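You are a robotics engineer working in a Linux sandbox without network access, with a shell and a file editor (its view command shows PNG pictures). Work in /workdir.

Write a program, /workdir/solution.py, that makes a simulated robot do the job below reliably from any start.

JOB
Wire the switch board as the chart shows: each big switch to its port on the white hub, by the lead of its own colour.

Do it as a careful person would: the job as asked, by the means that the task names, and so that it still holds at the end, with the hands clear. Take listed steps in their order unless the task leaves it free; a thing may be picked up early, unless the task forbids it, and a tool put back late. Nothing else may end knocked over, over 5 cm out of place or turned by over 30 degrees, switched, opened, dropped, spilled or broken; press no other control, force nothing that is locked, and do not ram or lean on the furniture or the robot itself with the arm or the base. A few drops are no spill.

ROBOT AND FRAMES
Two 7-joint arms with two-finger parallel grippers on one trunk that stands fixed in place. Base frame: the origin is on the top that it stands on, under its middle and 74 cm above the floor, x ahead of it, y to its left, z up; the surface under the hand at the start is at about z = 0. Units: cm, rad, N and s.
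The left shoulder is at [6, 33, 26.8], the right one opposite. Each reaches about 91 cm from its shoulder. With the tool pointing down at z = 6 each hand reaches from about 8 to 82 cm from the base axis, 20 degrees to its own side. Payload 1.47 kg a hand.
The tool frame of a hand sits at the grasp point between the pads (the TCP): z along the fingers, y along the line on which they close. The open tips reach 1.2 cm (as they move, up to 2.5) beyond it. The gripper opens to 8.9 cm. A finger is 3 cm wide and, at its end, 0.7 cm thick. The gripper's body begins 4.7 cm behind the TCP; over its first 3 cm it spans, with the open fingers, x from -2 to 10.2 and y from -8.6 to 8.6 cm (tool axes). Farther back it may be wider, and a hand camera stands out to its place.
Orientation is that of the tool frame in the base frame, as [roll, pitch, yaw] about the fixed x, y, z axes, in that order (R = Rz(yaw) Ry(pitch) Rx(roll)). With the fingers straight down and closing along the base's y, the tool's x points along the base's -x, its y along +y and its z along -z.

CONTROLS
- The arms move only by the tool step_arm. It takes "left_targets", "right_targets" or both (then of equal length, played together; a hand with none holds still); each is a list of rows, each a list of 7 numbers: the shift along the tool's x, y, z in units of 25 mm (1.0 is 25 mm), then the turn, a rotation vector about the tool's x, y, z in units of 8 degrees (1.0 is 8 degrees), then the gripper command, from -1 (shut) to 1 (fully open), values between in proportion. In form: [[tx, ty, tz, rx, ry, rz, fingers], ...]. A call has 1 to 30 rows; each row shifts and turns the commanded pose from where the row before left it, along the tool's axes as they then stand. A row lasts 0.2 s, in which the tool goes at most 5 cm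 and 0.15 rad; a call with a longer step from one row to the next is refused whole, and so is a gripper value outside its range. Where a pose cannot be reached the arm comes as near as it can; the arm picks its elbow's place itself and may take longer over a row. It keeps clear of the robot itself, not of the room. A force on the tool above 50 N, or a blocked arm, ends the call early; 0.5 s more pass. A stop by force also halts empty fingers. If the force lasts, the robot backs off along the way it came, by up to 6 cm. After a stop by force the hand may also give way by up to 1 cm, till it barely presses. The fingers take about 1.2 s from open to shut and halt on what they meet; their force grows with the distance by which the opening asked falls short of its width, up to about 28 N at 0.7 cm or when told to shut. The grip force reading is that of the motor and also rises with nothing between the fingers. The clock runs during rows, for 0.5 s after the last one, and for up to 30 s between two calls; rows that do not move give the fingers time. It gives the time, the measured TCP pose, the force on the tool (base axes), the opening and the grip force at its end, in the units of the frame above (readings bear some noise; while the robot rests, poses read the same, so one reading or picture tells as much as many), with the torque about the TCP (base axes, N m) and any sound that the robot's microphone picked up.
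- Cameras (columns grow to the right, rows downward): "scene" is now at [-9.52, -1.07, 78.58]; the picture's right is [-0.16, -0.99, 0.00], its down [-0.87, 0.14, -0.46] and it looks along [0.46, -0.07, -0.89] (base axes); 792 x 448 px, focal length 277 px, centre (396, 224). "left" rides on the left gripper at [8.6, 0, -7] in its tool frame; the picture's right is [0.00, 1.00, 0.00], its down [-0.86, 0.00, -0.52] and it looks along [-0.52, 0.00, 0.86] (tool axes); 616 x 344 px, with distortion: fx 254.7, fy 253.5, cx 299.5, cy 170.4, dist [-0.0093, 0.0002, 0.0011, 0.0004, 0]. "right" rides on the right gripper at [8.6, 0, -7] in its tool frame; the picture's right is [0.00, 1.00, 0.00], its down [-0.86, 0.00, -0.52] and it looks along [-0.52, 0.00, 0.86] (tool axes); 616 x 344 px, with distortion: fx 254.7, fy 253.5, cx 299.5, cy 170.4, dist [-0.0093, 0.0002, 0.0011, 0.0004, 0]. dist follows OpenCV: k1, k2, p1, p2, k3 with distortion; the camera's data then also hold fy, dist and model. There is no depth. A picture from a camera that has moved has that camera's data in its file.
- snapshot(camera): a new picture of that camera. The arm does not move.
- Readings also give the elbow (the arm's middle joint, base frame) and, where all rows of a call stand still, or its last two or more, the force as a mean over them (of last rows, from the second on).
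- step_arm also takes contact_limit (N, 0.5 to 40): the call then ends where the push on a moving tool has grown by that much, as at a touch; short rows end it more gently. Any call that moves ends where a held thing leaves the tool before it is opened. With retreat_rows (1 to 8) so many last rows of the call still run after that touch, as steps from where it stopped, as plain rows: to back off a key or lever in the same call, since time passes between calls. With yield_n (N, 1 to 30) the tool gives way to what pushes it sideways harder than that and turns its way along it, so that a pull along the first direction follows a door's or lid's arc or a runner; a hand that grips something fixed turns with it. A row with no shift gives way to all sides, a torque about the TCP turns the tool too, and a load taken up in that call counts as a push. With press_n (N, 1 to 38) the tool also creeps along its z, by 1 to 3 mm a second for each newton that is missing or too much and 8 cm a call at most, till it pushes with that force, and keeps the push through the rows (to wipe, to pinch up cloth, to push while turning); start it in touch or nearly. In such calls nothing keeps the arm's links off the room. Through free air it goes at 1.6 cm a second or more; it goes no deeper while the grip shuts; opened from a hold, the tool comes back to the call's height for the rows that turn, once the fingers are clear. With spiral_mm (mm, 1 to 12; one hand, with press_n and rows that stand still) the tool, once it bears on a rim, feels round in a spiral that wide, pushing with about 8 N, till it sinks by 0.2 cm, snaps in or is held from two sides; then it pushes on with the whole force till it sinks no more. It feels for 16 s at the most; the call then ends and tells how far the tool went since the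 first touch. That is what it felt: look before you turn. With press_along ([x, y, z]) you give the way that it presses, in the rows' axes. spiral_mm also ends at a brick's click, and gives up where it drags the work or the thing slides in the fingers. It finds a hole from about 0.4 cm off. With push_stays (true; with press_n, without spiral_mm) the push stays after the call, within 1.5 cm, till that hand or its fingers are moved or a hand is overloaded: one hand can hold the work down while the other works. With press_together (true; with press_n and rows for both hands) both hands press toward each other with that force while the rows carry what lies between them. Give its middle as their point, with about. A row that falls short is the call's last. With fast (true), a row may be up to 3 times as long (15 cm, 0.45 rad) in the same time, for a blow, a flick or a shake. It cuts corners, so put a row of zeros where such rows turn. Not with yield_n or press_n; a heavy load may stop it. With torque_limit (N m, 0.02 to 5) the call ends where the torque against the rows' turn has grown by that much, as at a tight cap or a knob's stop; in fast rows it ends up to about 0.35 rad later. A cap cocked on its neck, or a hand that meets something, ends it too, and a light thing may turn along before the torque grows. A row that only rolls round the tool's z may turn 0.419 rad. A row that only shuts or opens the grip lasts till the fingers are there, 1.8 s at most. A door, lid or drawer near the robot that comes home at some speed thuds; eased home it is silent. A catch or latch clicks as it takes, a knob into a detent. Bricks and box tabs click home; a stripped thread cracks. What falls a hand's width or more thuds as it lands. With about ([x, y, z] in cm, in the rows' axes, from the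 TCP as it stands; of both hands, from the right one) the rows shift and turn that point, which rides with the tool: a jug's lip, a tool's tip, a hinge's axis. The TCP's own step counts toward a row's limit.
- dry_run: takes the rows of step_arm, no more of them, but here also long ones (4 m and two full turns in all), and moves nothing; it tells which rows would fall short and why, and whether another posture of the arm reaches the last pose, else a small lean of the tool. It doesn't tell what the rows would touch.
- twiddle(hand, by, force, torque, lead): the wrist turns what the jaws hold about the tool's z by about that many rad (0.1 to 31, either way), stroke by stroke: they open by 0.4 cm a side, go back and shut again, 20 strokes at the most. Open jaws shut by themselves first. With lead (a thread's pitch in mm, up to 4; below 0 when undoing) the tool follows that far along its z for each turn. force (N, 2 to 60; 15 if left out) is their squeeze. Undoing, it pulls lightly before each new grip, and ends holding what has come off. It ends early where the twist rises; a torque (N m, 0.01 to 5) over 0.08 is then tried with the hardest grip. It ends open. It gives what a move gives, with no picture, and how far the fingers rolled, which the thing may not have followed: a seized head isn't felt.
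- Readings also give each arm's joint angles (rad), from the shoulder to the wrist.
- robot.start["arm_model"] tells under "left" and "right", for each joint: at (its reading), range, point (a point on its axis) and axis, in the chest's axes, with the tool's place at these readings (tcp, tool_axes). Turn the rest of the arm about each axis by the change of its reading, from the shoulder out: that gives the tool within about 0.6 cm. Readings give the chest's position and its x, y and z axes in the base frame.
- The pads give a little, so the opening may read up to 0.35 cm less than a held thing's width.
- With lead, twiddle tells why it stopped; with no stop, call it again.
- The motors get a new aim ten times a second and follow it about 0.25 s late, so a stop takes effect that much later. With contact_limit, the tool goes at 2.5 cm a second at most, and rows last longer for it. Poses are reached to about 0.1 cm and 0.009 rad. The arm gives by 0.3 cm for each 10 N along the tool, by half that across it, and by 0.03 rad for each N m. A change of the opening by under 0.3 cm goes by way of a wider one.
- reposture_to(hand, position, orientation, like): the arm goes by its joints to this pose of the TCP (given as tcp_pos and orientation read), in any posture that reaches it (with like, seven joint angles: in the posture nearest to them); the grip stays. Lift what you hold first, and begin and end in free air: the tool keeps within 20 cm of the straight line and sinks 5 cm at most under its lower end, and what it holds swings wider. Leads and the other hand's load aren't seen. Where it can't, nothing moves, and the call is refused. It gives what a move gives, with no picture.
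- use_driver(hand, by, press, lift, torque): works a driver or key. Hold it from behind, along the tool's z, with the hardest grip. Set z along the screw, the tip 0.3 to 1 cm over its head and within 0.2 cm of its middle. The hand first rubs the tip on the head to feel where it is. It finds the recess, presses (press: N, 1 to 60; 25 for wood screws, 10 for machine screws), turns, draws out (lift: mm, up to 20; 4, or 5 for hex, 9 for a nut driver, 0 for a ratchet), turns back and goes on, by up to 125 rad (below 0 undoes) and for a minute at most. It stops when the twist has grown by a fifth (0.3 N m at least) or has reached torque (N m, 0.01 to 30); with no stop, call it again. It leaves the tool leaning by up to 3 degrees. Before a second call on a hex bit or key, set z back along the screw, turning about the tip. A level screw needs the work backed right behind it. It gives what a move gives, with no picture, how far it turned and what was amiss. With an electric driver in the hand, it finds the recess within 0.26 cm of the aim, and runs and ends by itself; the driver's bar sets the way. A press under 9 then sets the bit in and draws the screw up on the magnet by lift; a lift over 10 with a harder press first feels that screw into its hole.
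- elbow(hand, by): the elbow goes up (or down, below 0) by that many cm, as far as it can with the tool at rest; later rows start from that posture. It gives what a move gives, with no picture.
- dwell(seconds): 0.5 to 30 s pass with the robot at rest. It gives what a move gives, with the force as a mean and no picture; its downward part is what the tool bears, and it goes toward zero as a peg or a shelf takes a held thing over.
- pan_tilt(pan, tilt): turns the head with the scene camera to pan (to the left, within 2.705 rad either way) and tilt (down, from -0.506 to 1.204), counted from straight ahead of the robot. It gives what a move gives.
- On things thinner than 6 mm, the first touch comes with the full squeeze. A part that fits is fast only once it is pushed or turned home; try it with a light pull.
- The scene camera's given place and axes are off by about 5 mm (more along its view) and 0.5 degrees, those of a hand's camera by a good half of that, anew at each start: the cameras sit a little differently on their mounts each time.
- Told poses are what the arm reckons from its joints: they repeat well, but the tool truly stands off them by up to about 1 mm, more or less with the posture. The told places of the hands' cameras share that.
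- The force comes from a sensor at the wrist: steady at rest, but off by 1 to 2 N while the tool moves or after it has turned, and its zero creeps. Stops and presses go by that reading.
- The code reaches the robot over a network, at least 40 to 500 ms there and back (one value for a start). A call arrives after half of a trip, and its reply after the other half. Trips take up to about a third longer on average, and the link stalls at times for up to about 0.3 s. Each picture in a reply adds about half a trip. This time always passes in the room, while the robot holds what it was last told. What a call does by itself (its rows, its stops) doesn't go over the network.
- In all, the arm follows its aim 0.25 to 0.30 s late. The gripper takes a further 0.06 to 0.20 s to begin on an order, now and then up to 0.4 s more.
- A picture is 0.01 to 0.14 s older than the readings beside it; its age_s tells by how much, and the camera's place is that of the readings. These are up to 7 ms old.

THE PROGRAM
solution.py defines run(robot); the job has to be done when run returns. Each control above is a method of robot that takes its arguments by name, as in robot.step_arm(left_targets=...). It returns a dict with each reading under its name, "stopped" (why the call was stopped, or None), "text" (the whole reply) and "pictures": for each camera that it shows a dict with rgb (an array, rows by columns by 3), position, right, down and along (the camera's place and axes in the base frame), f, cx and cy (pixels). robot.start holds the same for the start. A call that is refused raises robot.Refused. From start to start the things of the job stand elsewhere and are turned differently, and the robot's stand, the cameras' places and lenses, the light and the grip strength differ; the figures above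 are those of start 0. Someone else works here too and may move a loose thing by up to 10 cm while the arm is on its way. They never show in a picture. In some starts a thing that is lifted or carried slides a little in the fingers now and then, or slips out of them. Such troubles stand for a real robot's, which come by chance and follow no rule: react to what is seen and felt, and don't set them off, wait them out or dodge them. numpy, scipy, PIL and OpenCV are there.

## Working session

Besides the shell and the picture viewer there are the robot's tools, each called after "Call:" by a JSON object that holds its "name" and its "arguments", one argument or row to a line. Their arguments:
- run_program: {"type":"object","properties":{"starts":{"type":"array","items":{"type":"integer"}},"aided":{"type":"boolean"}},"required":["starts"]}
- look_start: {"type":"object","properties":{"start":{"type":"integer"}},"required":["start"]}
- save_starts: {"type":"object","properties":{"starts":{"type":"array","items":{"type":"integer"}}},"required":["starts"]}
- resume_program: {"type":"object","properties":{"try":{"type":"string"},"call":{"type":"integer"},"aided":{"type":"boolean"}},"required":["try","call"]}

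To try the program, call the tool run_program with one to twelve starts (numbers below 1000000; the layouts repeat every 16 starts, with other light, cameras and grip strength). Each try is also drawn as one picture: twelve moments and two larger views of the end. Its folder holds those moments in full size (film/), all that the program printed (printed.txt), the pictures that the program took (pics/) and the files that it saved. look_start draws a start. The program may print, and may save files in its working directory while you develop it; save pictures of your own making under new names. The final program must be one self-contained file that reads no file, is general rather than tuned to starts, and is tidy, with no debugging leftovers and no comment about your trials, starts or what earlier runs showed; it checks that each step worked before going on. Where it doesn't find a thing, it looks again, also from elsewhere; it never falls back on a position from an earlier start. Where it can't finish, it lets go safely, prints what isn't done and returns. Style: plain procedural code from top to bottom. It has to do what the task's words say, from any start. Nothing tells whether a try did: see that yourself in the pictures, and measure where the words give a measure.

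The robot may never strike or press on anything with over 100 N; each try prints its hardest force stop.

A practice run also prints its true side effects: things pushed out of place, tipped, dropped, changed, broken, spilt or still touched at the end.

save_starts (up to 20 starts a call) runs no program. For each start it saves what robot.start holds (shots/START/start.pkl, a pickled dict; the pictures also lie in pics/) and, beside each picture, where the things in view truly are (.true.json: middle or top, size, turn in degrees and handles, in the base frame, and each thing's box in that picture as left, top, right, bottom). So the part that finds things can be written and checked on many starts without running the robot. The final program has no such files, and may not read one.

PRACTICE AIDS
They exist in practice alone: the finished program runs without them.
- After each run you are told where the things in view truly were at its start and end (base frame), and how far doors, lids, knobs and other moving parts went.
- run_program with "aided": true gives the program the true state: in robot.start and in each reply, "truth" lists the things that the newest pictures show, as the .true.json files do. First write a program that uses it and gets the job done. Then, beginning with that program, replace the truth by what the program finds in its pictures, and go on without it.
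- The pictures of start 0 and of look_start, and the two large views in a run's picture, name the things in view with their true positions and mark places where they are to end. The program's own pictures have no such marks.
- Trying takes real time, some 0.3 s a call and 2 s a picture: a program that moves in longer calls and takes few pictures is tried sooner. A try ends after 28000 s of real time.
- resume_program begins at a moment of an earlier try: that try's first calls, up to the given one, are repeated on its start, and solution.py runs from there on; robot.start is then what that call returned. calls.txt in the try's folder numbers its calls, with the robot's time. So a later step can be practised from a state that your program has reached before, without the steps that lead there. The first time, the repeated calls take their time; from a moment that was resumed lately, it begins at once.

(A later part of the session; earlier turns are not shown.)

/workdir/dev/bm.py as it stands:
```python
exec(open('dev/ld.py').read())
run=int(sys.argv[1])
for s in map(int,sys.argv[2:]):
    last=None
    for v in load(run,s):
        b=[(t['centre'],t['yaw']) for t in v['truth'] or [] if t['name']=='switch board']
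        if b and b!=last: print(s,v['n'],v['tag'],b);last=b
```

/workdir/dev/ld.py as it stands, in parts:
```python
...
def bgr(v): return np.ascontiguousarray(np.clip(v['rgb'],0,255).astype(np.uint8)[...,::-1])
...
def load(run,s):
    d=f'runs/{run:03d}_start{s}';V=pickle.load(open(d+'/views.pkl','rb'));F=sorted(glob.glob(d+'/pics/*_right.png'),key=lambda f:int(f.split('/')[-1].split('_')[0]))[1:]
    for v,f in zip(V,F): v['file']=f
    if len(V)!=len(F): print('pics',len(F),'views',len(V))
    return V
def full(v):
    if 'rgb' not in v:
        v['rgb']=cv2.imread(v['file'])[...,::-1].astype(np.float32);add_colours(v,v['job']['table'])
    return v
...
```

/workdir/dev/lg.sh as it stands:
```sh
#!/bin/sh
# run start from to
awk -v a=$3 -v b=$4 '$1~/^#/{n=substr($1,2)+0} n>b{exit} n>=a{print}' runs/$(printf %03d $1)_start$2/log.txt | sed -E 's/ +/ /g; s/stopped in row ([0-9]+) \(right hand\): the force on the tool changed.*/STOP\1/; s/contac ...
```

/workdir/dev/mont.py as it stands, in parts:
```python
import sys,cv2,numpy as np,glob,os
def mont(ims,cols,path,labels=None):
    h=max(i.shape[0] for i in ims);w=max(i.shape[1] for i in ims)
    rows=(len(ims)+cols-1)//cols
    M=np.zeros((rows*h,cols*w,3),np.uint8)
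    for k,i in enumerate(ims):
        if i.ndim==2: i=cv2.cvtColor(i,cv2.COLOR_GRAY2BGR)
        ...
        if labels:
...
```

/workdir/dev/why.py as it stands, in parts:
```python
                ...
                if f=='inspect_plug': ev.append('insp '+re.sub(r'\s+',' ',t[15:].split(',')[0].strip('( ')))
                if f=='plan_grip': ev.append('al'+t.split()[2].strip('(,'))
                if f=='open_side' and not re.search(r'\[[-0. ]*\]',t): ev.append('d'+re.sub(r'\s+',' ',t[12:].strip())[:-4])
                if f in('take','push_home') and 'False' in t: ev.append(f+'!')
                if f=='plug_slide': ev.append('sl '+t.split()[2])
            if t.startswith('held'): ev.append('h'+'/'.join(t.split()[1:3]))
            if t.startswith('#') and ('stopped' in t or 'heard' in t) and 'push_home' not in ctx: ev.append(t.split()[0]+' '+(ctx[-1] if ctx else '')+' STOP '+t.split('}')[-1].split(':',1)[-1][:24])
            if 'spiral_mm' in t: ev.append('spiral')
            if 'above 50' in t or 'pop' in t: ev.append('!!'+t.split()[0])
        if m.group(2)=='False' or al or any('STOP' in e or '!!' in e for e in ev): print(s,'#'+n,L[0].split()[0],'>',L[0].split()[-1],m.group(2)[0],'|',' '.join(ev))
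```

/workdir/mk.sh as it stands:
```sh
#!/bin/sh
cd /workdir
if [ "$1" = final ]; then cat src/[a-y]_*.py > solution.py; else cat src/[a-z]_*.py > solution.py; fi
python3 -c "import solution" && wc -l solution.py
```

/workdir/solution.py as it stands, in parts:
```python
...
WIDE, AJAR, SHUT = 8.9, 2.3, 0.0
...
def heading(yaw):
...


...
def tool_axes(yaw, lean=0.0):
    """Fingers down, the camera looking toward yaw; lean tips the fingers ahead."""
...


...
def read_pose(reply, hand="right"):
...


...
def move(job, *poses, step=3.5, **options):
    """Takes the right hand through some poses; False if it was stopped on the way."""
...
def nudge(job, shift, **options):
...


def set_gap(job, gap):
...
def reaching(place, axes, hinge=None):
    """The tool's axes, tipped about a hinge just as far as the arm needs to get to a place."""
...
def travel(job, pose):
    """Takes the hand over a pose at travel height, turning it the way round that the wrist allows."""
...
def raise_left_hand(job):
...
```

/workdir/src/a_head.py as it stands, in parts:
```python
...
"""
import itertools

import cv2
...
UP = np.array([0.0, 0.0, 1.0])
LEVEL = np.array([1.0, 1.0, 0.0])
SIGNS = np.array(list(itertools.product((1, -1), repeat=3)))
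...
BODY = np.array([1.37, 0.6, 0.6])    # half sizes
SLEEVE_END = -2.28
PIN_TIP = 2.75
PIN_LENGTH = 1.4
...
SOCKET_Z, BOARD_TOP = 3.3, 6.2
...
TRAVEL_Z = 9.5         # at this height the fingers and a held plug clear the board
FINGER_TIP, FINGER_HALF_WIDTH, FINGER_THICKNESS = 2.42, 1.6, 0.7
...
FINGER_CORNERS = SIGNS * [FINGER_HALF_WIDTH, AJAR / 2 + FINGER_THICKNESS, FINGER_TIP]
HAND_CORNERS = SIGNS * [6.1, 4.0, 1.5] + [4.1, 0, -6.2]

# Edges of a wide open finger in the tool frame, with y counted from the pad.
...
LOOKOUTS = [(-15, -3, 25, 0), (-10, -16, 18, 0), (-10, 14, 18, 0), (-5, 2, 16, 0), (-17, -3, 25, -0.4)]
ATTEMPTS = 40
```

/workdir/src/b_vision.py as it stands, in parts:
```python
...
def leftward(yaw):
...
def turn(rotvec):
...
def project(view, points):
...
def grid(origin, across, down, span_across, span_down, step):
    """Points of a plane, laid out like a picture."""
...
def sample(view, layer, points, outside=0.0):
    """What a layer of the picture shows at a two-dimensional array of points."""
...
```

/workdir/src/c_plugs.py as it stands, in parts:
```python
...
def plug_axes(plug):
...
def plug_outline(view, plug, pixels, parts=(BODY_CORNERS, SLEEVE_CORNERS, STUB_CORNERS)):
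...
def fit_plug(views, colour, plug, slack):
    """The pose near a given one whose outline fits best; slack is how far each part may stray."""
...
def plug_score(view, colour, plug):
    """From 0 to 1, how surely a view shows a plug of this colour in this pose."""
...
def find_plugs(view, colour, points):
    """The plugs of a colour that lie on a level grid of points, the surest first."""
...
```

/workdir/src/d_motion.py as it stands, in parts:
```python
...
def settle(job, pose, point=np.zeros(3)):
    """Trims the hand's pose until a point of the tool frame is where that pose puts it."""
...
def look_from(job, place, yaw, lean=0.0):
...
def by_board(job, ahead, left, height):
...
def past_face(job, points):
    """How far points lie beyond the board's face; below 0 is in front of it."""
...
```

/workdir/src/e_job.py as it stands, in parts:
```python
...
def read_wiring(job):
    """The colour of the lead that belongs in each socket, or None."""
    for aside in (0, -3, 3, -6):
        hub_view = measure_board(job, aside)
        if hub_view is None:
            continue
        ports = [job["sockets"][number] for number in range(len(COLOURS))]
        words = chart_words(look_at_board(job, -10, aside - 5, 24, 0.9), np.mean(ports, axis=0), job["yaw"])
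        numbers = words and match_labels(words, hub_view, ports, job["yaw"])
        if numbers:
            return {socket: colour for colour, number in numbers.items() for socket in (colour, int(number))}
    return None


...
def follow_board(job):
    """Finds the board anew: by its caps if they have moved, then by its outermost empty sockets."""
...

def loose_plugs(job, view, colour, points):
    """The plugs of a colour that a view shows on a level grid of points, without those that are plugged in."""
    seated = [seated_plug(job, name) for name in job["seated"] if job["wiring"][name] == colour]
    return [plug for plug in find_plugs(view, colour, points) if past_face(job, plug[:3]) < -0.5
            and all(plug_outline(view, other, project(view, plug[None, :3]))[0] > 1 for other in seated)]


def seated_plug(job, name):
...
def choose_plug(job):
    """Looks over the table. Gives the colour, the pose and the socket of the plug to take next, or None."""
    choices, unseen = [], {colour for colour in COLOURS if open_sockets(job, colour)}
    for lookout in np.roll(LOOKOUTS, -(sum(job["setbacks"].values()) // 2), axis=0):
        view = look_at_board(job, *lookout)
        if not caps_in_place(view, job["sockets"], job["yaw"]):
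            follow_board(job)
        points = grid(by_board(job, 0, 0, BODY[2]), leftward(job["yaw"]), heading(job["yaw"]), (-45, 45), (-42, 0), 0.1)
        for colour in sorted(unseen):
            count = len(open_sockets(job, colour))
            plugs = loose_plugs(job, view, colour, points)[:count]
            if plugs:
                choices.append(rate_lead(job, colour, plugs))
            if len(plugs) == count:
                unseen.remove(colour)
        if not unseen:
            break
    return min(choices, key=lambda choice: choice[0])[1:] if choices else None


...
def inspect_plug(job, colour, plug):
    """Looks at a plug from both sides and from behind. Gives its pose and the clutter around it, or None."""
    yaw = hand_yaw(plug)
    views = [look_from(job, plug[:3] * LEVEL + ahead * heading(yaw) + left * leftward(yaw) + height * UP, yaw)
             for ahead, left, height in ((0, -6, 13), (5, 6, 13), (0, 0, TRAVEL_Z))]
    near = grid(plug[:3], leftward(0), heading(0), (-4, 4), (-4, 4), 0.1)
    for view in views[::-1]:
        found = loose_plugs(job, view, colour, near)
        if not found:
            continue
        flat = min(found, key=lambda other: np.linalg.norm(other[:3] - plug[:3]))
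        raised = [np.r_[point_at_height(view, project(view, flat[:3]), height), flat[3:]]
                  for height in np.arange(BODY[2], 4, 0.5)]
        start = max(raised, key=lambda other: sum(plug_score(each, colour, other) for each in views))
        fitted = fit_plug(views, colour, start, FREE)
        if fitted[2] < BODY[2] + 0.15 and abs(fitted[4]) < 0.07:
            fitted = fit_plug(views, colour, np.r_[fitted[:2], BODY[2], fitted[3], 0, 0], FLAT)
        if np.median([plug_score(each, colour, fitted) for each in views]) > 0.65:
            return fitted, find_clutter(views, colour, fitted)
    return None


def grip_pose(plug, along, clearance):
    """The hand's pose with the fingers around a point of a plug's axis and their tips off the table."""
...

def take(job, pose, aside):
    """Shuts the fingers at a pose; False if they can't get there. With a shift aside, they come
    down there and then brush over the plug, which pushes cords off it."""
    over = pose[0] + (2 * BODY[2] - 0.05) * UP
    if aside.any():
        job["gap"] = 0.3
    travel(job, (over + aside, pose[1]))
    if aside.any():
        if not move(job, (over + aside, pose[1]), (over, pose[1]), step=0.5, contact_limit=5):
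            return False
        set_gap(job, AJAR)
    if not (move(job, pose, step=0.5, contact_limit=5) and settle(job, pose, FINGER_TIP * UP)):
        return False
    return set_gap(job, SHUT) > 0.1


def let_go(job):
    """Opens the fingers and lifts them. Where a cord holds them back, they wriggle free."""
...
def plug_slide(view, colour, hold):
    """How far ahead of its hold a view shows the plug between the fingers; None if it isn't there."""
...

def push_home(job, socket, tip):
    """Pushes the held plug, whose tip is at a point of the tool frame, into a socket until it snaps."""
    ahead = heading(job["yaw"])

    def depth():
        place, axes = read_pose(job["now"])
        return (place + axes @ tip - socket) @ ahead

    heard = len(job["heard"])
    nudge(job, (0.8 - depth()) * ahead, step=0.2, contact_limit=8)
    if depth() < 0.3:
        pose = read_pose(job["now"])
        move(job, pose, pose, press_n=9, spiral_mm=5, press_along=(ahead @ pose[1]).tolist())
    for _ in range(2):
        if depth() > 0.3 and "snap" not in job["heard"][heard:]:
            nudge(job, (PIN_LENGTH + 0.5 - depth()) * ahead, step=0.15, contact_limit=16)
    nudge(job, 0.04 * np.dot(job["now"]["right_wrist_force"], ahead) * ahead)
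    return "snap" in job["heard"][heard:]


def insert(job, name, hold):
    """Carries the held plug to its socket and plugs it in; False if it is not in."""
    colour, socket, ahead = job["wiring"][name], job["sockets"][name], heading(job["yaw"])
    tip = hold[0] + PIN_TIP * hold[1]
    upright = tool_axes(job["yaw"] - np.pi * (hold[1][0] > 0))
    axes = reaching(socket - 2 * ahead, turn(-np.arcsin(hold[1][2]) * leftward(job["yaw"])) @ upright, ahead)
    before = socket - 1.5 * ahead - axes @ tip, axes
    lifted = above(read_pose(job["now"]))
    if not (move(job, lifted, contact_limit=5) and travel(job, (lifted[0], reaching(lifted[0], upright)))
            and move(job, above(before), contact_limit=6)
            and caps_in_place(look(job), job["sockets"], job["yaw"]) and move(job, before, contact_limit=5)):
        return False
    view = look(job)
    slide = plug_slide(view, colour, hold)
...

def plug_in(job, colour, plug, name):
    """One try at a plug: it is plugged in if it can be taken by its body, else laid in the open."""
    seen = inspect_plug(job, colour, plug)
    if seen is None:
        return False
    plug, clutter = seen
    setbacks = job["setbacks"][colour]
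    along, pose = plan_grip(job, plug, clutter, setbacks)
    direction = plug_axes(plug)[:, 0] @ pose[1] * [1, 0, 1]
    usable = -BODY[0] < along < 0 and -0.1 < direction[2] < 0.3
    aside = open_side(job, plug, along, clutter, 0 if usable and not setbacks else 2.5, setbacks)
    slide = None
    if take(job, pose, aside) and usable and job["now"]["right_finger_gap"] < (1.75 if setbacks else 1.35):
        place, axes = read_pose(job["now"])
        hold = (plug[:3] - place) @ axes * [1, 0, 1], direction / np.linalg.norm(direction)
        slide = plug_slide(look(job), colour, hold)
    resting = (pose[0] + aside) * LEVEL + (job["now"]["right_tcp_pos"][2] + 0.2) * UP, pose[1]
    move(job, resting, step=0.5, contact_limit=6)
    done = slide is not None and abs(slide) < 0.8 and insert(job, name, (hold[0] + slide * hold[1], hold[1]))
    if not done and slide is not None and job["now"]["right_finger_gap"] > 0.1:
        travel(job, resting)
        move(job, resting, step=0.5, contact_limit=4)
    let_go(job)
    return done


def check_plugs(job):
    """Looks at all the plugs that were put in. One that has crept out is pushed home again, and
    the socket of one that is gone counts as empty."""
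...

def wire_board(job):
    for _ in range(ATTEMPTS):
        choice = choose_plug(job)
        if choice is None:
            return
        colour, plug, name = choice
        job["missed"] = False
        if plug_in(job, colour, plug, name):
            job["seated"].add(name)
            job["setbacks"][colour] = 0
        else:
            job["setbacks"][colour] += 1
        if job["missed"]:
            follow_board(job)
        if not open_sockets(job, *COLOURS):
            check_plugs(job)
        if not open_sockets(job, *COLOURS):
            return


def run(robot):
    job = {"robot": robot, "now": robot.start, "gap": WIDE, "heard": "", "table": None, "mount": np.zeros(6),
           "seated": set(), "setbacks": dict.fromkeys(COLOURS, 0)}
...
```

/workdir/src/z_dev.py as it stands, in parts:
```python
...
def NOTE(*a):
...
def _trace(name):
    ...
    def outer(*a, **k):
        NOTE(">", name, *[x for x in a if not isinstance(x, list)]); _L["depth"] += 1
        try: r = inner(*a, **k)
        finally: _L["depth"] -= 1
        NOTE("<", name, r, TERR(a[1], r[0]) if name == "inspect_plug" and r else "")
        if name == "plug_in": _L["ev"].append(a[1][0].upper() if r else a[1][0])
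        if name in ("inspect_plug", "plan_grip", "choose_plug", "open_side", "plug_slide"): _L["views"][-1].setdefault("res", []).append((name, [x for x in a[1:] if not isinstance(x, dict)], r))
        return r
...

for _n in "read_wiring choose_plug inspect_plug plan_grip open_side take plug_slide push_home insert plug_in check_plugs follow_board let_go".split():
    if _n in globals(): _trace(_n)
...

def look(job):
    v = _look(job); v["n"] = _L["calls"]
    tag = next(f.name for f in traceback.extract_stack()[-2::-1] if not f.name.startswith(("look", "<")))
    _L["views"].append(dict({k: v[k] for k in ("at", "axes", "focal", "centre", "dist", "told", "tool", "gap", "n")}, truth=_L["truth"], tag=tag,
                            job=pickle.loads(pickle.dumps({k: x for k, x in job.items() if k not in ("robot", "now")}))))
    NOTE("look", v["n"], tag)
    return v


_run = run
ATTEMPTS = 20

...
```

Call:
{"name": "resume_program", "arguments": {
  "try": "008_start6",
  "call": 136,
  "aided": true
}}

```text
start 6: the program ran to its end; ended at 250 s after 7 calls; force stops 0; side effects: switch orange lead a is still touched; picture: runs/010_start6/film.png
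truly, at the start (base frame, cm): yellow lead middle [26.1, 26.6, 0.3]; yellow plug middle [35.3, 33.8, 0.6], turned 117.0 degrees; yellow plug middle [36.6, 32.9, 0.6], turned 129.0 degrees; red lead middle [20.4, 15.2, 0.5]; red plug middle [30.5, 21.0, 0.6], turned -64.0 degrees; red plug middle [32.3, 15.2, 0.6], turned -88.0 degrees; orange lead middle [27.0, 10.6, 0.3]; orange plug middle [39.3, 13.0, 0.6], turned 84.0 degrees; orange plug middle [38.3, 7.1, 0.6], turned 95.0 degrees; green lead middle [25.5, 2.0, 0.3]; green plug middle [37.5, 0.1, 0.6], turned 63.0 degrees; green plug middle [35.8, -4.9, 0.6], turned 67.0 degrees; blue lead middle [24.0, -16.1, 0.3]; blue plug middle [34.8, -10.3, 0.6], turned 105.0 degrees; blue plug middle [36.2, -15.6, 0.6], turned 105.0 degrees; switch board middle [49.9, 12.4, 3.1], turned -91.0 degrees
truly, at the end (base frame, cm): yellow lead middle [26.1, 26.6, 0.3]; yellow plug middle [35.3, 33.8, 0.6], turned 117.0 degrees; yellow plug middle [36.6, 32.9, 0.6], turned 129.0 degrees; red lead middle [35.4, 24.7, 2.7]; red plug middle [45.1, 36.9, 3.3], turned -90.0 degrees; red plug middle [44.8, 12.5, 3.3], turned -171.0 degrees; orange lead middle [33.9, -1.3, 1.7]; orange plug middle [44.8, 9.5, 3.3], turned 89.0 degrees; orange plug middle [44.5, -12.0, 3.3], turned 89.0 degrees; green lead middle [25.5, 2.0, 0.3]; green plug middle [37.5, 0.1, 0.6], turned 63.0 degrees; green plug middle [35.8, -4.9, 0.6], turned 67.0 degrees; blue lead middle [24.0, -16.1, 0.3]; blue plug middle [34.8, -10.3, 0.6], turned 105.0 degrees; blue plug middle [36.2, -15.6, 0.6], turned 105.0 degrees; switch board middle [49.9, 12.4, 3.1], turned -91.0 degrees
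[42.96  9.48  5.36] [-0.8, 0.4, 0.2]  [([44.2, 9.5, 3.4], 90.0, 86)]
[42.99  9.5   5.37] [-7.5, -2.3, 2.9]  [([44.2, 9.5, 3.5], 90.0, 86)]
[43.12  9.5   5.36] [-13.8, -5.4, 4.9]  [([44.3, 9.5, 3.5], 90.0, 86)]
[43.65  9.52  5.21] [-19.3, -7.2, 5.6] : snap [([44.8, 9.5, 3.4], 89.0, 89)]
```

```bash
cd /workdir && cat src/[a-y]_*.py > solution.py && cat >> solution.py <<'E'
np.set_printoptions(precision=2,suppress=True)
def run(robot):
    job={"robot":robot,"now":robot.start,"gap":SHUT,"heard":""}
    def st(tag):
        r=robot.snapshot(camera='right');p=read_pose(job['now'])[0]
        print(tag,p,job['now']['right_wrist_force'],job['heard'],[(t['centre'],t['yaw'],t['tilt']) for t in r['truth'] if t['name'].endswith('plug') and np.linalg.norm(t['centre']-p)<3.2])
    st('')
    nudge(job,1.2*heading(-0.02),step=0.1,contact_limit=16,yield_n=1.5);st('y16')
    if 'snap' not in job['heard']:
        nudge(job,1.5*heading(-0.02),step=0.1,contact_limit=22);st('c22')
    pose=read_pose(job['now'])
    for n in (20,24,28,32,37):
        move(job,*[pose]*8,press_n=n,press_along=(heading(0)@pose[1]).tolist());print(n,job['now']['right_tcp_pos'],job['now']['right_wrist_force']);pose=read_pose(job['now'])
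    st('')
E
```

```text
(no output)
```

Call:
{"name": "resume_program", "arguments": {
  "try": "008_start3",
  "call": 352,
  "aided": true
}}

```text
start 3: the program ran to its end; ended at 791 s after 11 calls; force stops 0; side effects: lap board is still touched; switch yellow lead a is still touched; picture: runs/011_start3/film.png
truly, at the start (base frame, cm): yellow lead middle [22.3, 24.1, 0.3]; yellow plug middle [33.1, 29.9, 0.6], turned 105.0 degrees; yellow plug middle [34.5, 24.5, 0.6], turned 105.0 degrees; red lead middle [23.4, 10.0, 0.3]; red plug middle [35.2, 13.4, 0.6], turned 94.0 degrees; red plug middle [35.5, 8.0, 0.6], turned 94.0 degrees; orange lead middle [22.6, -1.6, 0.3]; orange plug middle [34.6, 1.2, 0.6], turned 91.0 degrees; orange plug middle [34.6, -4.3, 0.6], turned 91.0 degrees; green lead middle [21.9, -10.0, 0.4]; green plug middle [34.3, -7.5, 0.6], turned 88.0 degrees; green plug middle [33.4, -12.9, 0.6], turned 84.0 degrees; blue lead middle [19.2, -16.9, 0.4]; blue plug middle [31.4, -18.3, 0.6], turned 72.0 degrees; blue plug middle [29.6, -23.4, 0.6], turned 70.0 degrees; wiring chart middle [59.3, 0.7, 14.0], turned -90.0 degrees
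truly, at the end (base frame, cm): yellow lead middle [30.9, 20.9, 1.1]; yellow plug middle [45.4, 19.1, 3.5], turned 88.0 degrees; yellow plug middle [37.1, 21.7, 0.6], turned 131.0 degrees; red lead middle [35.0, 14.9, 1.6]; red plug middle [46.5, 26.2, 3.3], turned 83.0 degrees; red plug middle [43.2, 1.9, 3.3], turned 82.0 degrees; orange lead middle [32.0, -7.7, 1.8]; orange plug middle [42.7, -1.0, 3.3], turned 82.0 degrees; orange plug middle [39.9, -22.3, 3.3], turned 82.0 degrees; green lead middle [33.5, 1.0, 1.8]; green plug middle [44.6, 12.3, 3.3], turned 83.0 degrees; green plug middle [42.0, -7.0, 3.3], turned 83.0 degrees; blue lead middle [31.5, -4.3, 1.6]; blue plug middle [43.6, 4.9, 3.3], turned 83.0 degrees; blue plug middle [41.0, -14.9, 3.3], turned 82.0 degrees; switch board middle [48.3, 1.2, 3.1], turned -98.0 degrees
 [39.26 18.98  5.96] [-1.3, 0.4, 0.4]  [([39.9, 19.0, 3.5], 89.0, 84)]
y16 [39.37 19.    6.03] [-12.8, -1.5, 2.2]  [([40.0, 19.0, 3.6], 89.0, 83)]
c22 [40.58 19.06  5.93] [-17.4, -1.6, 2.1]  [([41.5, 19.1, 3.5], 89.0, 84)]
20 [43.35, 19.11, 5.89] [-6.7, 5.7, -4.4]
24 [44.9, 19.13, 5.91] [-25.2, -4.1, 3.1]
28 [45.05, 19.14, 5.86] [-27.3, -5.3, 3.0]
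32 [45.09, 19.12, 5.82] [-31.7, -7.2, 4.8]
37 [45.11, 19.13, 5.83] [-37.5, -9.0, 5.6]
 [45.11 19.13  5.83] [-37.5, -9.0, 5.6] : snap [([45.4, 19.1, 3.5], 88.0, 85)]
```

```bash
cd /workdir && python3 dev/bm.py 8 0 3 1 6 | cut -c1-400; cat src/[a-y]_*.py > solution.py && cat >> solution.py <<'E'
np.set_printoptions(precision=2,suppress=True)
def run(robot):
    job={"robot":robot,"now":robot.start,"gap":SHUT,"heard":""}
    def st(tag):
        r=robot.snapshot(camera='right');p=read_pose(job['now'])[0]
        print(tag,p,job['now']['right_wrist_force'],job['now']['right_moment'],job['heard'],[(t['centre'],t['yaw'],t['tilt']) for t in r['truth'] if t['name'].endswith('plug') and np.linalg.norm(t['centre']-p)<3.2])
    st('')
    set_gap(job,1.7);st('open')
    robot.dwell(seconds=3);st('wait')
    set_gap(job,SHUT);st('shut')
    for i in range(14):
        nudge(job,0.1*heading(-0.02));print(job['now']['right_tcp_pos'][0],job['now']['right_wrist_force'][0],job['heard'],end='; ')
        if job['heard'] or job['now']['right_wrist_force'][0]<-14:break
    st('')
E
```

```text
0 3 measure_board [([50.8, -0.1, 3.1], -89.0)]
3 3 measure_board [([45.3, 1.3, 3.1], -91.0)]
3 362 follow_board [([45.3, 1.4, 3.1], -91.0)]
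1 3 measure_board [([41.0, 1.0, 3.1], -90.0)]
6 3 measure_board [([49.9, 12.4, 3.1], -91.0)]
```

Call:
{"name": "resume_program", "arguments": {
  "try": "008_start3",
  "call": 352,
  "aided": true
}}

```text
start 3: the program ran to its end; ended at 792 s after 19 calls; force stops 0; side effects: switch yellow lead a is still touched; picture: runs/012_start3/film.png
truly, at the start (base frame, cm): yellow lead middle [22.3, 24.1, 0.3]; yellow plug middle [33.1, 29.9, 0.6], turned 105.0 degrees; yellow plug middle [34.5, 24.5, 0.6], turned 105.0 degrees; red lead middle [23.4, 10.0, 0.3]; red plug middle [35.2, 13.4, 0.6], turned 94.0 degrees; red plug middle [35.5, 8.0, 0.6], turned 94.0 degrees; orange lead middle [22.6, -1.6, 0.3]; orange plug middle [34.6, 1.2, 0.6], turned 91.0 degrees; orange plug middle [34.6, -4.3, 0.6], turned 91.0 degrees; green lead middle [21.9, -10.0, 0.4]; green plug middle [34.3, -7.5, 0.6], turned 88.0 degrees; green plug middle [33.4, -12.9, 0.6], turned 84.0 degrees; blue lead middle [19.2, -16.9, 0.4]; blue plug middle [31.4, -18.3, 0.6], turned 72.0 degrees; blue plug middle [29.6, -23.4, 0.6], turned 70.0 degrees; wiring chart middle [59.3, 0.7, 14.0], turned -90.0 degrees
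truly, at the end (base frame, cm): yellow lead middle [25.9, 20.6, 0.9]; yellow plug middle [40.5, 19.0, 3.3], turned 89.0 degrees; yellow plug middle [32.5, 22.2, 0.6], turned 123.0 degrees; red lead middle [30.6, 13.5, 1.5]; red plug middle [40.8, 26.0, 3.3], turned 89.0 degrees; red plug middle [40.2, 1.5, 3.3], turned 89.0 degrees; orange lead middle [30.1, -9.3, 1.8]; orange plug middle [40.0, -1.5, 3.3], turned 88.0 degrees; orange plug middle [39.6, -23.0, 3.3], turned 88.0 degrees; green lead middle [30.7, -0.5, 1.8]; green plug middle [40.5, 11.9, 3.3], turned 89.0 degrees; green plug middle [40.0, -7.5, 3.3], turned 89.0 degrees; blue lead middle [29.3, -6.1, 1.6]; blue plug middle [40.3, 4.5, 3.3], turned 89.0 degrees; blue plug middle [39.8, -15.5, 3.3], turned 89.0 degrees; switch board middle [45.3, 1.4, 3.1], turned -91.0 degrees
 [39.26 18.98  5.96] [-1.3, 0.4, 0.4] [0.02, -0.06, 0.01]  [([39.9, 19.0, 3.5], 89.0, 84)]
open [39.26 18.98  5.96] [-0.3, 0.1, -0.2] [-0.01, -0.04, 0.0]  [([39.9, 19.0, 3.2], 87.0, 92)]
wait [39.26 18.98  5.96] [-0.3, 0.1, -0.2] [-0.01, -0.04, 0.0]  [([39.9, 19.0, 3.2], 87.0, 92)]
shut [39.25 18.98  5.95] [-0.2, -0.1, -0.2] [0.01, -0.02, 0.0]  [([39.9, 19.0, 3.2], 89.0, 92)]
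39.26 -2.2 ; 39.28 -3.7 ; 39.34 -4.6 ; 39.36 -5.2 ; 39.4 -6.2 ; 39.46 -7.8 ; 39.46 -8.0 ; 39.53 -9.4 ; 39.54 -9.7 ; 39.58 -10.8 ; 39.9 -8.2 : snap;  [39.9  18.99  5.98] [-8.2, -3.4, 3.4] [-0.06, 0.14, -0.09] : snap [([40.5, 19.0, 3.3], 89.0, 91)]
```

```bash
cd /workdir && dev/lg.sh 8 1 307 311; dev/lg.sh 8 1 353 357; cat > dev/t12.py <<'E'
exec(open('dev/ld.py').read())
V=load(8,1);ims=[]
for n in (306,81):
  v=full(min(V,key=lambda v:abs(v['n']-n)));p,A=v['tool']
  for x in (0.8,):
    pts=grid(p+x*A[:,0],A[:,1],A[:,2],(-8,8),(-6,3),0.025);im=np.ascontiguousarray(np.clip(sample(v,v['rgb'],pts)*1.8,0,255).astype(np.uint8)[...,::-1])
    for k in range(0,17): cv2.line(im,(k*40,0),(k*40,360),(0,255,255) if k==8 else (120,120,120),1)
    for k in range(0,10): cv2.line(im,(0,k*40),(640,k*40),(0,255,255) if k==6 else (120,120,120),1)
    ims.append(im)
for n in (302,304,306,352):
  v=full(min(V,key=lambda v:abs(v['n']-n)));ims.append(np.ascontiguousarray(bgr(v)[::-1,::-1]))
mont(ims,3,'v/a.png')
E
python3 dev/t12.py
```

```text
 #307 t 609.00 [ 30.45 -11.03 9.48] R[-0.75 0. 0. ] F [-0.1 1.8 -1.1] gap 0.19 j7 -1.23 {}
 #308 t 613.90 [ 33.06 -14.02 4.1 ] R[-0.74 0. 0. ] F [-0.2 0.1 -0.2] gap 0.19 j7 -1.45 {cl:5}
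 #309 t 615.30 [ 33.23 -13.9 4.17] R[-0.74 0. 0.01] F [ 2.6 2. -0.6] gap 2.23 j7 -1.46 {}
 #310 t 617.20 [ 33.02 -13.9 3.16] R[-0.75 0. -0.01] F [1.4 2.8 2.6] gap 2.23 j7 -1.50 {cl:5} STOP3
 < take False 
 #311 t 619.60 [ 30.25 -11.46 3.22] R[-0.74 -0. -0. ] F [ 0. 0.1 -0.1] gap 2.33 j7 -1.40 {cl:6}
 > let_go 
 #353 t 705.10 [ 31.2 -11.05 9.54] R[-0.74 -0. 0. ] F [-0.3 0. -0.1] gap 0.41 j7 -1.19 {}
 #354 t 709.40 [ 33.62 -11.32 3.78] R[-0.74 -0. 0. ] F [-0.2 0.1 0. ] gap 0.41 j7 -1.30 {cl:5}
 #355 t 710.90 [ 33.66 -11.34 3.78] R[-0.74 0.01 -0. ] F [0.1 0. 0. ] gap 2.28 j7 -1.31 {}
 #356 t 712.80 [ 33.63 -11.28 2.71] R[-0.74 -0. 0.01] F [-0.3 -0.1 0.7] gap 2.28 j7 -1.27 {cl:5} STOP3
 < take False 
 #357 t 714.70 [ 31.22 -11.18 2.91] R[-0.74 -0. -0. ] F [0.2 0.2 0.1] gap 2.28 j7 -1.25 {cl:6}
 > let_go 
```

View /workdir/v/a.png

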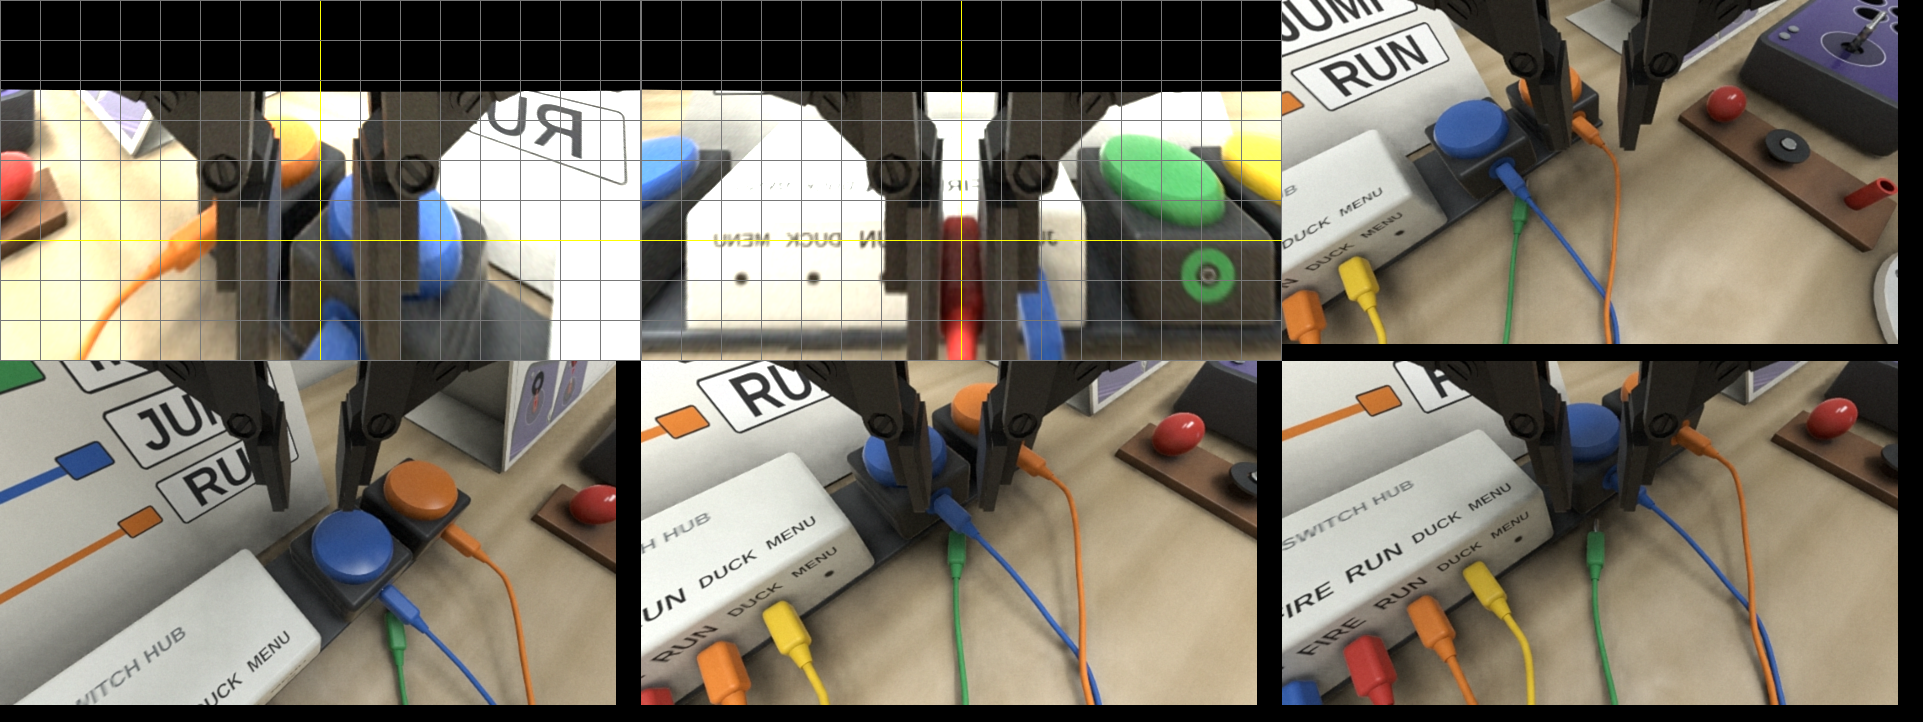

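```bash
cd /workdir && cat src/[a-y]_*.py > solution.py && cat >> solution.py <<'E'
np.set_printoptions(precision=2,suppress=True)
def run(robot):
    job={"robot":robot,"now":robot.start,"gap":AJAR,"heard":""}
    def st(tag,goal):
        r=job['now'];p,A=read_pose(r);print(tag,'%.1f %.2f'%(np.linalg.norm(p-goal[0]),np.linalg.norm(A-goal[1])),np.array(r['right_joint angles']),np.array(r['right_elbow']).round(),r['t'])
    raise_left_hand(job)
    def home():
        g=(np.array([30.,-3,25]),tool_axes(0));travel(job,g)
        job['now']=robot.reposture_to(hand='right',position=g[0].tolist(),orientation=Rotation.from_matrix(g[1]).as_euler('xyz').tolist(),like=[-1.15,0.4,2.1,2.1,-0.3,1.35,-1.95]);st('home',g)
    home()
    for L in ([(30,25,1.6),(30,25,2.0)],[(38,-25,0.7),(38,-25,1.2)],[(42,37,0),(36,35,1.6)],[(18,-10,0.2),(17,0,0),(22,20,0.3)],[(38,-25,-1.5),(40,0,-3.14)]):
        for x,y,w in L:
            p=np.array([x,y,9.5]);g=(p,reaching(p,tool_axes(w)));travel(job,g);st((x,y,w),g)
        home()
E
```

```text
(no output)
```

Call:
{"name": "run_program", "arguments": {
  "starts": [1],
  "aided": true
}}

```text
start 1: the program ran to its end; ended at 81 s after 26 calls; force stops 0; side effects: none; picture: runs/013_start1/film.png
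truly, at the start (base frame, cm): yellow lead middle [11.1, 19.3, 0.3]; yellow plug middle [23.5, 23.7, 0.6], turned 106.0 degrees; yellow plug middle [22.2, 18.4, 0.6], turned 109.0 degrees; red lead middle [18.1, 12.9, 0.3]; red plug middle [29.9, 14.5, 0.6], turned 86.0 degrees; red plug middle [30.1, 9.2, 0.6], turned 87.0 degrees; orange lead middle [17.1, -2.0, 0.3]; orange plug middle [28.1, 3.4, 0.6], turned 103.0 degrees; orange plug middle [29.3, -1.9, 0.6], turned 103.0 degrees; green lead middle [18.6, -11.1, 0.6]; green plug middle [30.2, -9.2, 0.6], turned 92.0 degrees; green plug middle [30.4, -14.7, 0.6], turned 92.0 degrees; blue lead middle [6.8, -14.9, 0.3]; blue plug middle [18.0, -9.9, 0.6], turned 102.0 degrees; blue plug middle [19.1, -15.3, 0.6], turned 101.0 degrees; wiring chart middle [53.9, 1.0, 14.0], turned -90.0 degrees
truly, at the end (base frame, cm): yellow lead middle [11.1, 19.3, 0.3]; yellow plug middle [23.5, 23.7, 0.6], turned 106.0 degrees; yellow plug middle [22.2, 18.4, 0.6], turned 109.0 degrees; red lead middle [18.1, 12.9, 0.3]; red plug middle [29.9, 14.5, 0.6], turned 86.0 degrees; red plug middle [30.1, 9.2, 0.6], turned 87.0 degrees; orange lead middle [17.1, -2.0, 0.3]; orange plug middle [28.1, 3.4, 0.6], turned 103.0 degrees; orange plug middle [29.3, -1.9, 0.6], turned 103.0 degrees; green lead middle [18.6, -11.1, 0.6]; green plug middle [30.2, -9.2, 0.6], turned 92.0 degrees; green plug middle [30.4, -14.7, 0.6], turned 92.0 degrees; blue lead middle [6.8, -14.9, 0.3]; blue plug middle [18.0, -9.9, 0.6], turned 102.0 degrees; blue plug middle [19.1, -15.3, 0.6], turned 101.0 degrees; switch board middle [41.0, 1.0, 3.1], turned -90.0 degrees
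home 0.0 0.01 [-1.13  0.56  2.2   2.26 -0.46  1.26 -1.84] [ 15. -43.  53.] 9.0
(30, 25, 1.6) 0.1 0.01 [ 0.45  1.08  1.18  1.41 -1.    1.32 -3.06] [ 28. -17.  39.] 12.6
(30, 25, 2.0) 0.1 0.01 [ 0.98  0.68  0.26  1.49 -0.19  0.99  2.43] [ 17. -14.  46.] 23.3
home 0.0 0.00 [-1.13  0.56  2.2   2.26 -0.46  1.27 -1.84] [ 15. -43.  53.] 34.7
(38, -25, 0.7) 0.1 0.01 [-1.54  0.99  1.8   2.62 -1.08  1.18 -2.8 ] [ 12. -57.  44.] 37.8
(38, -25, 1.2) 0.1 0.05 [-1.31  1.9   1.88  2.58 -1.49  2.   -3.06] [ 18. -59.  19.] 39.7
home 0.0 0.01 [-1.13  0.56  2.21  2.26 -0.46  1.27 -1.84] [ 15. -43.  53.] 44.5
(42, 37, 0) 0.2 0.01 [ 0.74  1.15  0.7   0.98 -0.81  0.82 -1.72] [ 24. -11.  35.] 48.3
(36, 35, 1.6) 0.5 0.16 [ 0.63  1.37  1.35  0.95 -1.36  1.29 -3.07] [ 26. -12.  32.] 51.8
home 0.0 0.00 [-1.13  0.55  2.2   2.26 -0.46  1.27 -1.84] [ 15. -43.  53.] 56.8
(18, -10, 0.2) 0.0 0.00 [-1.28  0.74  2.26  2.9  -0.72  0.9  -1.72] [ 15. -48.  51.] 59.1
(17, 0, 0) 0.1 0.01 [-0.91  0.31  2.13  2.64 -0.42  0.71 -1.58] [ 13. -35.  56.] 60.7
(22, 20, 0.3) 0.1 0.01 [-1.13 -0.61  2.29  1.84  0.56  0.95 -2.53] [  1. -13.  49.] 63.1
home 0.1 0.01 [-1.13  0.56  2.2   2.26 -0.47  1.27 -1.84] [ 15. -43.  53.] 67.0
(38, -25, -1.5) 0.1 0.00 [-1.8   0.51  2.    2.68 -0.66  0.8  -0.9 ] [  8. -46.  54.] 70.5
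(40, 0, -3.14) 0.2 0.00 [-1.45 -0.35  2.19  2.19  0.4   0.79  0.48] [  9. -20.  53.] 74.1
home 0.0 0.01 [-1.16  0.53  2.23  2.26 -0.44  1.26 -1.86] [ 15. -42.  54.] 81.1
```

```bash
cd /workdir && cat > dev/ed.py <<'E'
def sub(path, old, new):
    path='src/'+{'a':'a_head','b':'b_vision','c':'c_plugs','d':'d_motion','e':'e_job','z':'z_dev'}[path]+'.py'
    s=open(path).read(); assert s.count(old)==1,(path,old,s.count(old)); open(path,'w').write(s.replace(old,new))
def fn(path, name, new):
    import re
    path='src/'+{'a':'a_head','b':'b_vision','c':'c_plugs','d':'d_motion','e':'e_job','z':'z_dev'}[path]+'.py'
    s=open(path).read(); m=re.search(r'^def '+name+r'\(.*?(?=\n\n\n|\n?\Z)',s,re.S|re.M); assert m,name
    open(path,'w').write(s[:m.start()]+new.strip('\n')+s[m.end():] if new else s[:m.start()]+s[m.end()+3:])
E
python3 - <<'E'
exec(open('dev/ed.py').read())
sub('a','HAND_CORNERS = SIGNS * [6.1, 4.0, 1.5] + [4.1, 0, -6.2]\n','''HAND_CORNERS = np.r_[FINGER_CORNERS, SIGNS * [1.0, 3.0, 1.6], SIGNS * [1.0, 5.0, 0.1] + [0, 0, -3.7],
                     SIGNS * [6.1, 6.0, 1.5] + [4.1, 0, -6.2]]
POSTURE = [-1.15, 0.5, 2.2, 2.2, -0.4, 1.3, -1.9]    # joint angles that are far from all their stops
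''')
sub('d','def look(job):','''def reset_posture(job):
    """Takes the hand to the first lookout, with the elbow where no joint is near its stop."""
    place, axes = by_board(job, *LOOKOUTS[0][:3]), tool_axes(job["yaw"])
    travel(job, (place, axes))
    with contextlib.suppress(job["robot"].Refused):
        job["now"] = job["robot"].reposture_to(hand="right", position=place.tolist(), like=POSTURE,
                                               orientation=Rotation.from_matrix(axes).as_euler("xyz").tolist())


def look(job):''')
sub('a','import itertools\n','import contextlib\nimport itertools\n')
sub('e','''    for aside in (0, -3, 3, -6):
''','''    reset_posture(job)
    for aside in (0, -3, 3, -6):
''')
fn('e','loose_plugs','''
def loose_plugs(job, view, colour, points):
    """The plugs of a colour that a view shows on a level grid of points, without those that are plugged in."""
    seated = [seated_plug(job, name) for name, wanted in job["wiring"].items() if wanted == colour]
    return [plug for plug in find_plugs(view, colour, points) if past_face(job, plug[:3]) < -0.5
            and all(plug_outline(view, other, project(view, plug[None, :3]))[0] > 1 for other in seated)]
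''')
sub('e','''    choices, unseen = [],''','''    reset_posture(job)
    choices, unseen = [],''')
sub('e','((0, -6, 13), (5, 6, 13), (0, 0, TRAVEL_Z))','((0, -9, 11), (4, 9, 11), (0, 0, TRAVEL_Z))')
sub('e','if fitted[2] < BODY[2] + 0.15 and abs(fitted[4]) < 0.07:','if fitted[2] + 0.5 * abs(fitted[4]) < BODY[2] + 0.15:')
fn('e','plan_grip','''
def cramped(job, pose):
    """How far the hand in a pose would reach into the board or into a plug that sits in it."""
    corners = pose[0] + HAND_CORNERS @ pose[1].T
    overlaps = [0, *np.minimum(past_face(job, corners) + 1.0, BOARD_TOP + 0.6 - corners[:, 2])]
    for name in job["seated"]:
        spine = job["sockets"][name] - np.arange(5)[:, None] * heading(job["yaw"])
        overlaps += list(([2.4, 3.6, 4.0] - abs((spine - pose[0]) @ pose[1])).min(axis=1))
    return max(overlaps)


def plan_grip(job, plug, clutter, setbacks):
    """Where along a plug the fingers have room, its body if they can, and the hand's pose there."""
    points, solid = clutter
    wanted = -3.0 if setbacks % 3 == 2 else -0.6
    grips = []
    for along in (-0.6, -1.1, 0.5, 1.5, -2.0, -3.0, -4.0, -5.0, -6.0):
        pose = grip_pose(plug, along, 0.15)
        beside = (abs((points - pose[0]) @ pose[1]) < FINGER_CORNERS[0] + 0.15).all(axis=1)
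        if beside.any() and along > SLEEVE_END:
            pose = grip_pose(plug, along, 0.48)
        grips.append((np.sum(beside & solid) + 300 * cramped(job, pose) + 10 * abs(along - wanted), along, pose))
    return min(grips, key=lambda grip: grip[0])[1:]
''')
fn('e','open_side','''
def open_sides(job, plug, pose, clutter, setbacks):
    """Level shifts that bring a plug, gripped with a pose, out from under all cords: the shortest
    one, and one that takes it to a new place."""
    points, solid = clutter
    shifts = grid(np.zeros(3), heading(plug[3]), leftward(plug[3]), (-6, 6), (-6, 6), 0.5).reshape(-1, 3)
    rear = min((pose[0] - plug[:3]) @ heading(plug[3]) - 2, SLEEVE_END - 1)

    def in_the_way(things, share):
        x, y, _ = np.moveaxis((things - plug[:3] - share * shifts[:, None]) @ turn(plug[3] * UP), 2, 0)
        return np.sqrt(np.maximum(np.sum((x > rear) & (x < PIN_TIP + 0.4) & (abs(y) < 2), axis=1) - 4, 0))

    lengths = np.linalg.norm(shifts, axis=1)
    cost = lengths + in_the_way(points[points[:, 2] > plug[2] + 0.35], 1) + 0.5 * in_the_way(points[solid], 0.5)
    cost += 0.4 * shifts @ heading(job["yaw"] + 2.1 * (setbacks // 2))
    cost += [20 * cramped(job, (pose[0] + shift, pose[1])) for shift in shifts]
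    nearness = np.maximum(past_face(job, plug[:3] + shifts) + 8, 0)
    return shifts[np.argmin(cost)], shifts[np.argmin(cost + 3 * np.maximum(3.5 - lengths, 0) + 2 * nearness)]
''')
fn('e','take','''
def take(job, pose, aside):
    """Shuts the fingers at a pose; False if they can't get there or find nothing. With a shift
    aside, they come down there and then brush over the plug, which pushes cords off it."""
    over = pose[0] + 2 * BODY[2] * UP, pose[1]
    entry = over[0] + aside, pose[1]
    job["gap"] = 0.3 if aside.any() else AJAR
    travel(job, entry)
    if aside.any():
        if not (move(job, entry, step=0.4, contact_limit=5) and move(job, over, step=0.3, contact_limit=5)):
            return False
        set_gap(job, AJAR)
    if move(job, pose, step=0.4, contact_limit=5) and settle(job, pose, FINGER_TIP * UP):
        return set_gap(job, SHUT) > 0.1
    nudge(job, UP, step=0.4)
    return False
''')
fn('e','push_home','''
def push_home(job, socket, tip):
    """Pushes the held plug, whose tip is at a point of the tool frame, into a socket until it snaps.

    A pin that misses feels for the hole. One that binds is let loose to line up with the hole, as
    a harder push would shove the board."""
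    ahead = heading(job["yaw"])

    def depth():
        place, axes = read_pose(job["now"])
        return (place + axes @ tip - socket) @ ahead

    job["heard"] = ""
    nudge(job, (PIN_LENGTH - depth()) * ahead, step=0.2, contact_limit=7)
    if depth() < 0.4:
        pose = read_pose(job["now"])
        move(job, pose, pose, press_n=9, spiral_mm=6, press_along=(ahead @ pose[1]).tolist())
    if depth() < 0.4:
        return False
    stroke = PIN_LENGTH + 0.7 - depth()
    for force in (14, 15, 17):
        if not move(job, (read_pose(job["now"])[0] + stroke * ahead, read_pose(job["now"])[1]), step=0.12, contact_limit=force):
            pass
        else:
            nudge(job, 0.05 * np.dot(job["now"]["right_wrist_force"], ahead) * ahead)
        if "snap" in job["heard"]:
            return True
        set_gap(job, job["now"]["right_finger_gap"] + 0.5)
        nudge(job, -0.15 * ahead)
        if set_gap(job, SHUT) < BODY[1]:
            break
    return False
'''.replace('''        if not move(job, (read_pose(job["now"])[0] + stroke * ahead, read_pose(job["now"])[1]), step=0.12, contact_limit=force):
            pass
        else:
''','''        if nudge(job, stroke * ahead, step=0.12, contact_limit=force):
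'''))
fn('e','plug_in','''
def plug_in(job, colour, plug, name):
    """One try at a plug: it is plugged in if it can be taken by its body, else laid in the open."""
    seen = inspect_plug(job, colour, plug)
    if seen is None:
        return False
    plug, clutter = seen
    setbacks = job["setbacks"][colour]
    along, pose = plan_grip(job, plug, clutter, setbacks)
    aside, away = open_sides(job, plug, pose, clutter, setbacks)
    direction = plug_axes(plug)[:, 0] @ pose[1] * [1, 0, 1]
    usable = -BODY[0] < along < 0 and -0.12 < direction[2] < 0.35
    hold = None
    if take(job, pose, aside) and usable and job["now"]["right_finger_gap"] < (1.75 if setbacks else 1.35):
        place, axes = read_pose(job["now"])
        hold = (plug[:3] - place) @ axes * [1, 0, 1], direction / np.linalg.norm(direction)
        slide = plug_slide(look(job), colour, hold)
        hold = None if slide is None or not -0.4 < slide < 0.9 else (hold[0] + slide * (abs(slide) > 0.25) * hold[1], hold[1])
    level = pose[0] * LEVEL + (job["now"]["right_tcp_pos"][2] + 0.2) * UP
    move(job, (level + aside, pose[1]), step=0.3, contact_limit=6)
    done = hold is not None and insert(job, name, hold)
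    if not done and job["gap"] == SHUT and job["now"]["right_finger_gap"] > 0.1:
        if hold is not None:
            travel(job, (level + away, pose[1]))
        move(job, (level + away, pose[1]), step=0.3, contact_limit=5)
    let_go(job)
    return done
''')
fn('e','check_plugs','''
def check_socket(job, name):
    """Whether a socket's plug is seen to sit in it. One that stands out of it is pushed home."""
    colour, home, ahead = job["wiring"][name], seated_plug(job, name), heading(job["yaw"])
    view = look_from(job, home[:3] + 5 * ahead + 8 * UP, job["yaw"])
    plug = fit_plug([view], colour, home, (1, 0.1, 0, 0, 0, 0.5))
    NOTE('check', name, (plug - home)[0], plug_score(view, colour, plug))
    if plug_score(view, colour, plug) < 0.6:
        return False
    if (home[:3] - plug[:3]) @ ahead < 0.3 and name in job["seated"]:
        return True
    pose = grip_pose(plug, -0.9, 0)
    tip = (plug[:3] + PIN_TIP * ahead - pose[0]) @ pose[1]
    snapped = take(job, pose, np.zeros(3)) and push_home(job, job["sockets"][name], tip)
    let_go(job)
    return snapped or name in job["seated"]
''')
fn('e','wire_board','''
def wire_board(job):
    """Works through the plugs until a look at all the sockets leaves nothing that can be done."""
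    for _ in range(ATTEMPTS):
        choice = choose_plug(job)
        if choice is None:
            believed = job["seated"]
            names = sorted(job["wiring"], key=lambda name: -job["sockets"][name][1])
            job["seated"] = {name for name in names if check_socket(job, name)}
            if job["seated"] >= believed:
                return
            continue
        colour, plug, name = choice
        job["missed"] = False
        if plug_in(job, colour, plug, name):
            job["seated"].add(name)
            job["setbacks"][colour] = 0
        else:
            job["setbacks"][colour] += 1
        if job["missed"]:
            follow_board(job)
''')
sub('z','open_side take plug_slide push_home insert plug_in check_plugs','open_sides take plug_slide push_home insert plug_in')
sub('z','"open_side"','"open_sides"')
sub('z','ATTEMPTS = 20','ATTEMPTS = 24')
s=open('dev/why.py').read()
s=s.replace("""if f=='open_side' and not re.search(r'\\[[-0. ]*\\]',t): ev.append('d'+re.sub(r'\\s+',' ',t[12:].strip())[:-4])""","""if f=='open_sides': ev.append('d'+re.sub(r'\\s+',' ',t[13:].strip()).replace(' 0. ]',']').replace(' 0.]',']'))""").replace("'above 50'","'passed its limit'").replace("t.split('}')[-1].split(':',1)[-1][:24]","t.split('}')[-1].split('):')[-1][:24].replace('the force on the tool c','')").replace("            if 'spiral_mm'","            if 'contact_limit:15' in t or 'contact_limit:17' in t: ev.append('REGRIP')\n            if 'spiral_mm'").replace("'STOP' in e","'STOP' in e or 'REGRIP' in e")
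open('dev/why.py','w').write(s)
E
./mk.sh
```

```text
1139 solution.py
```

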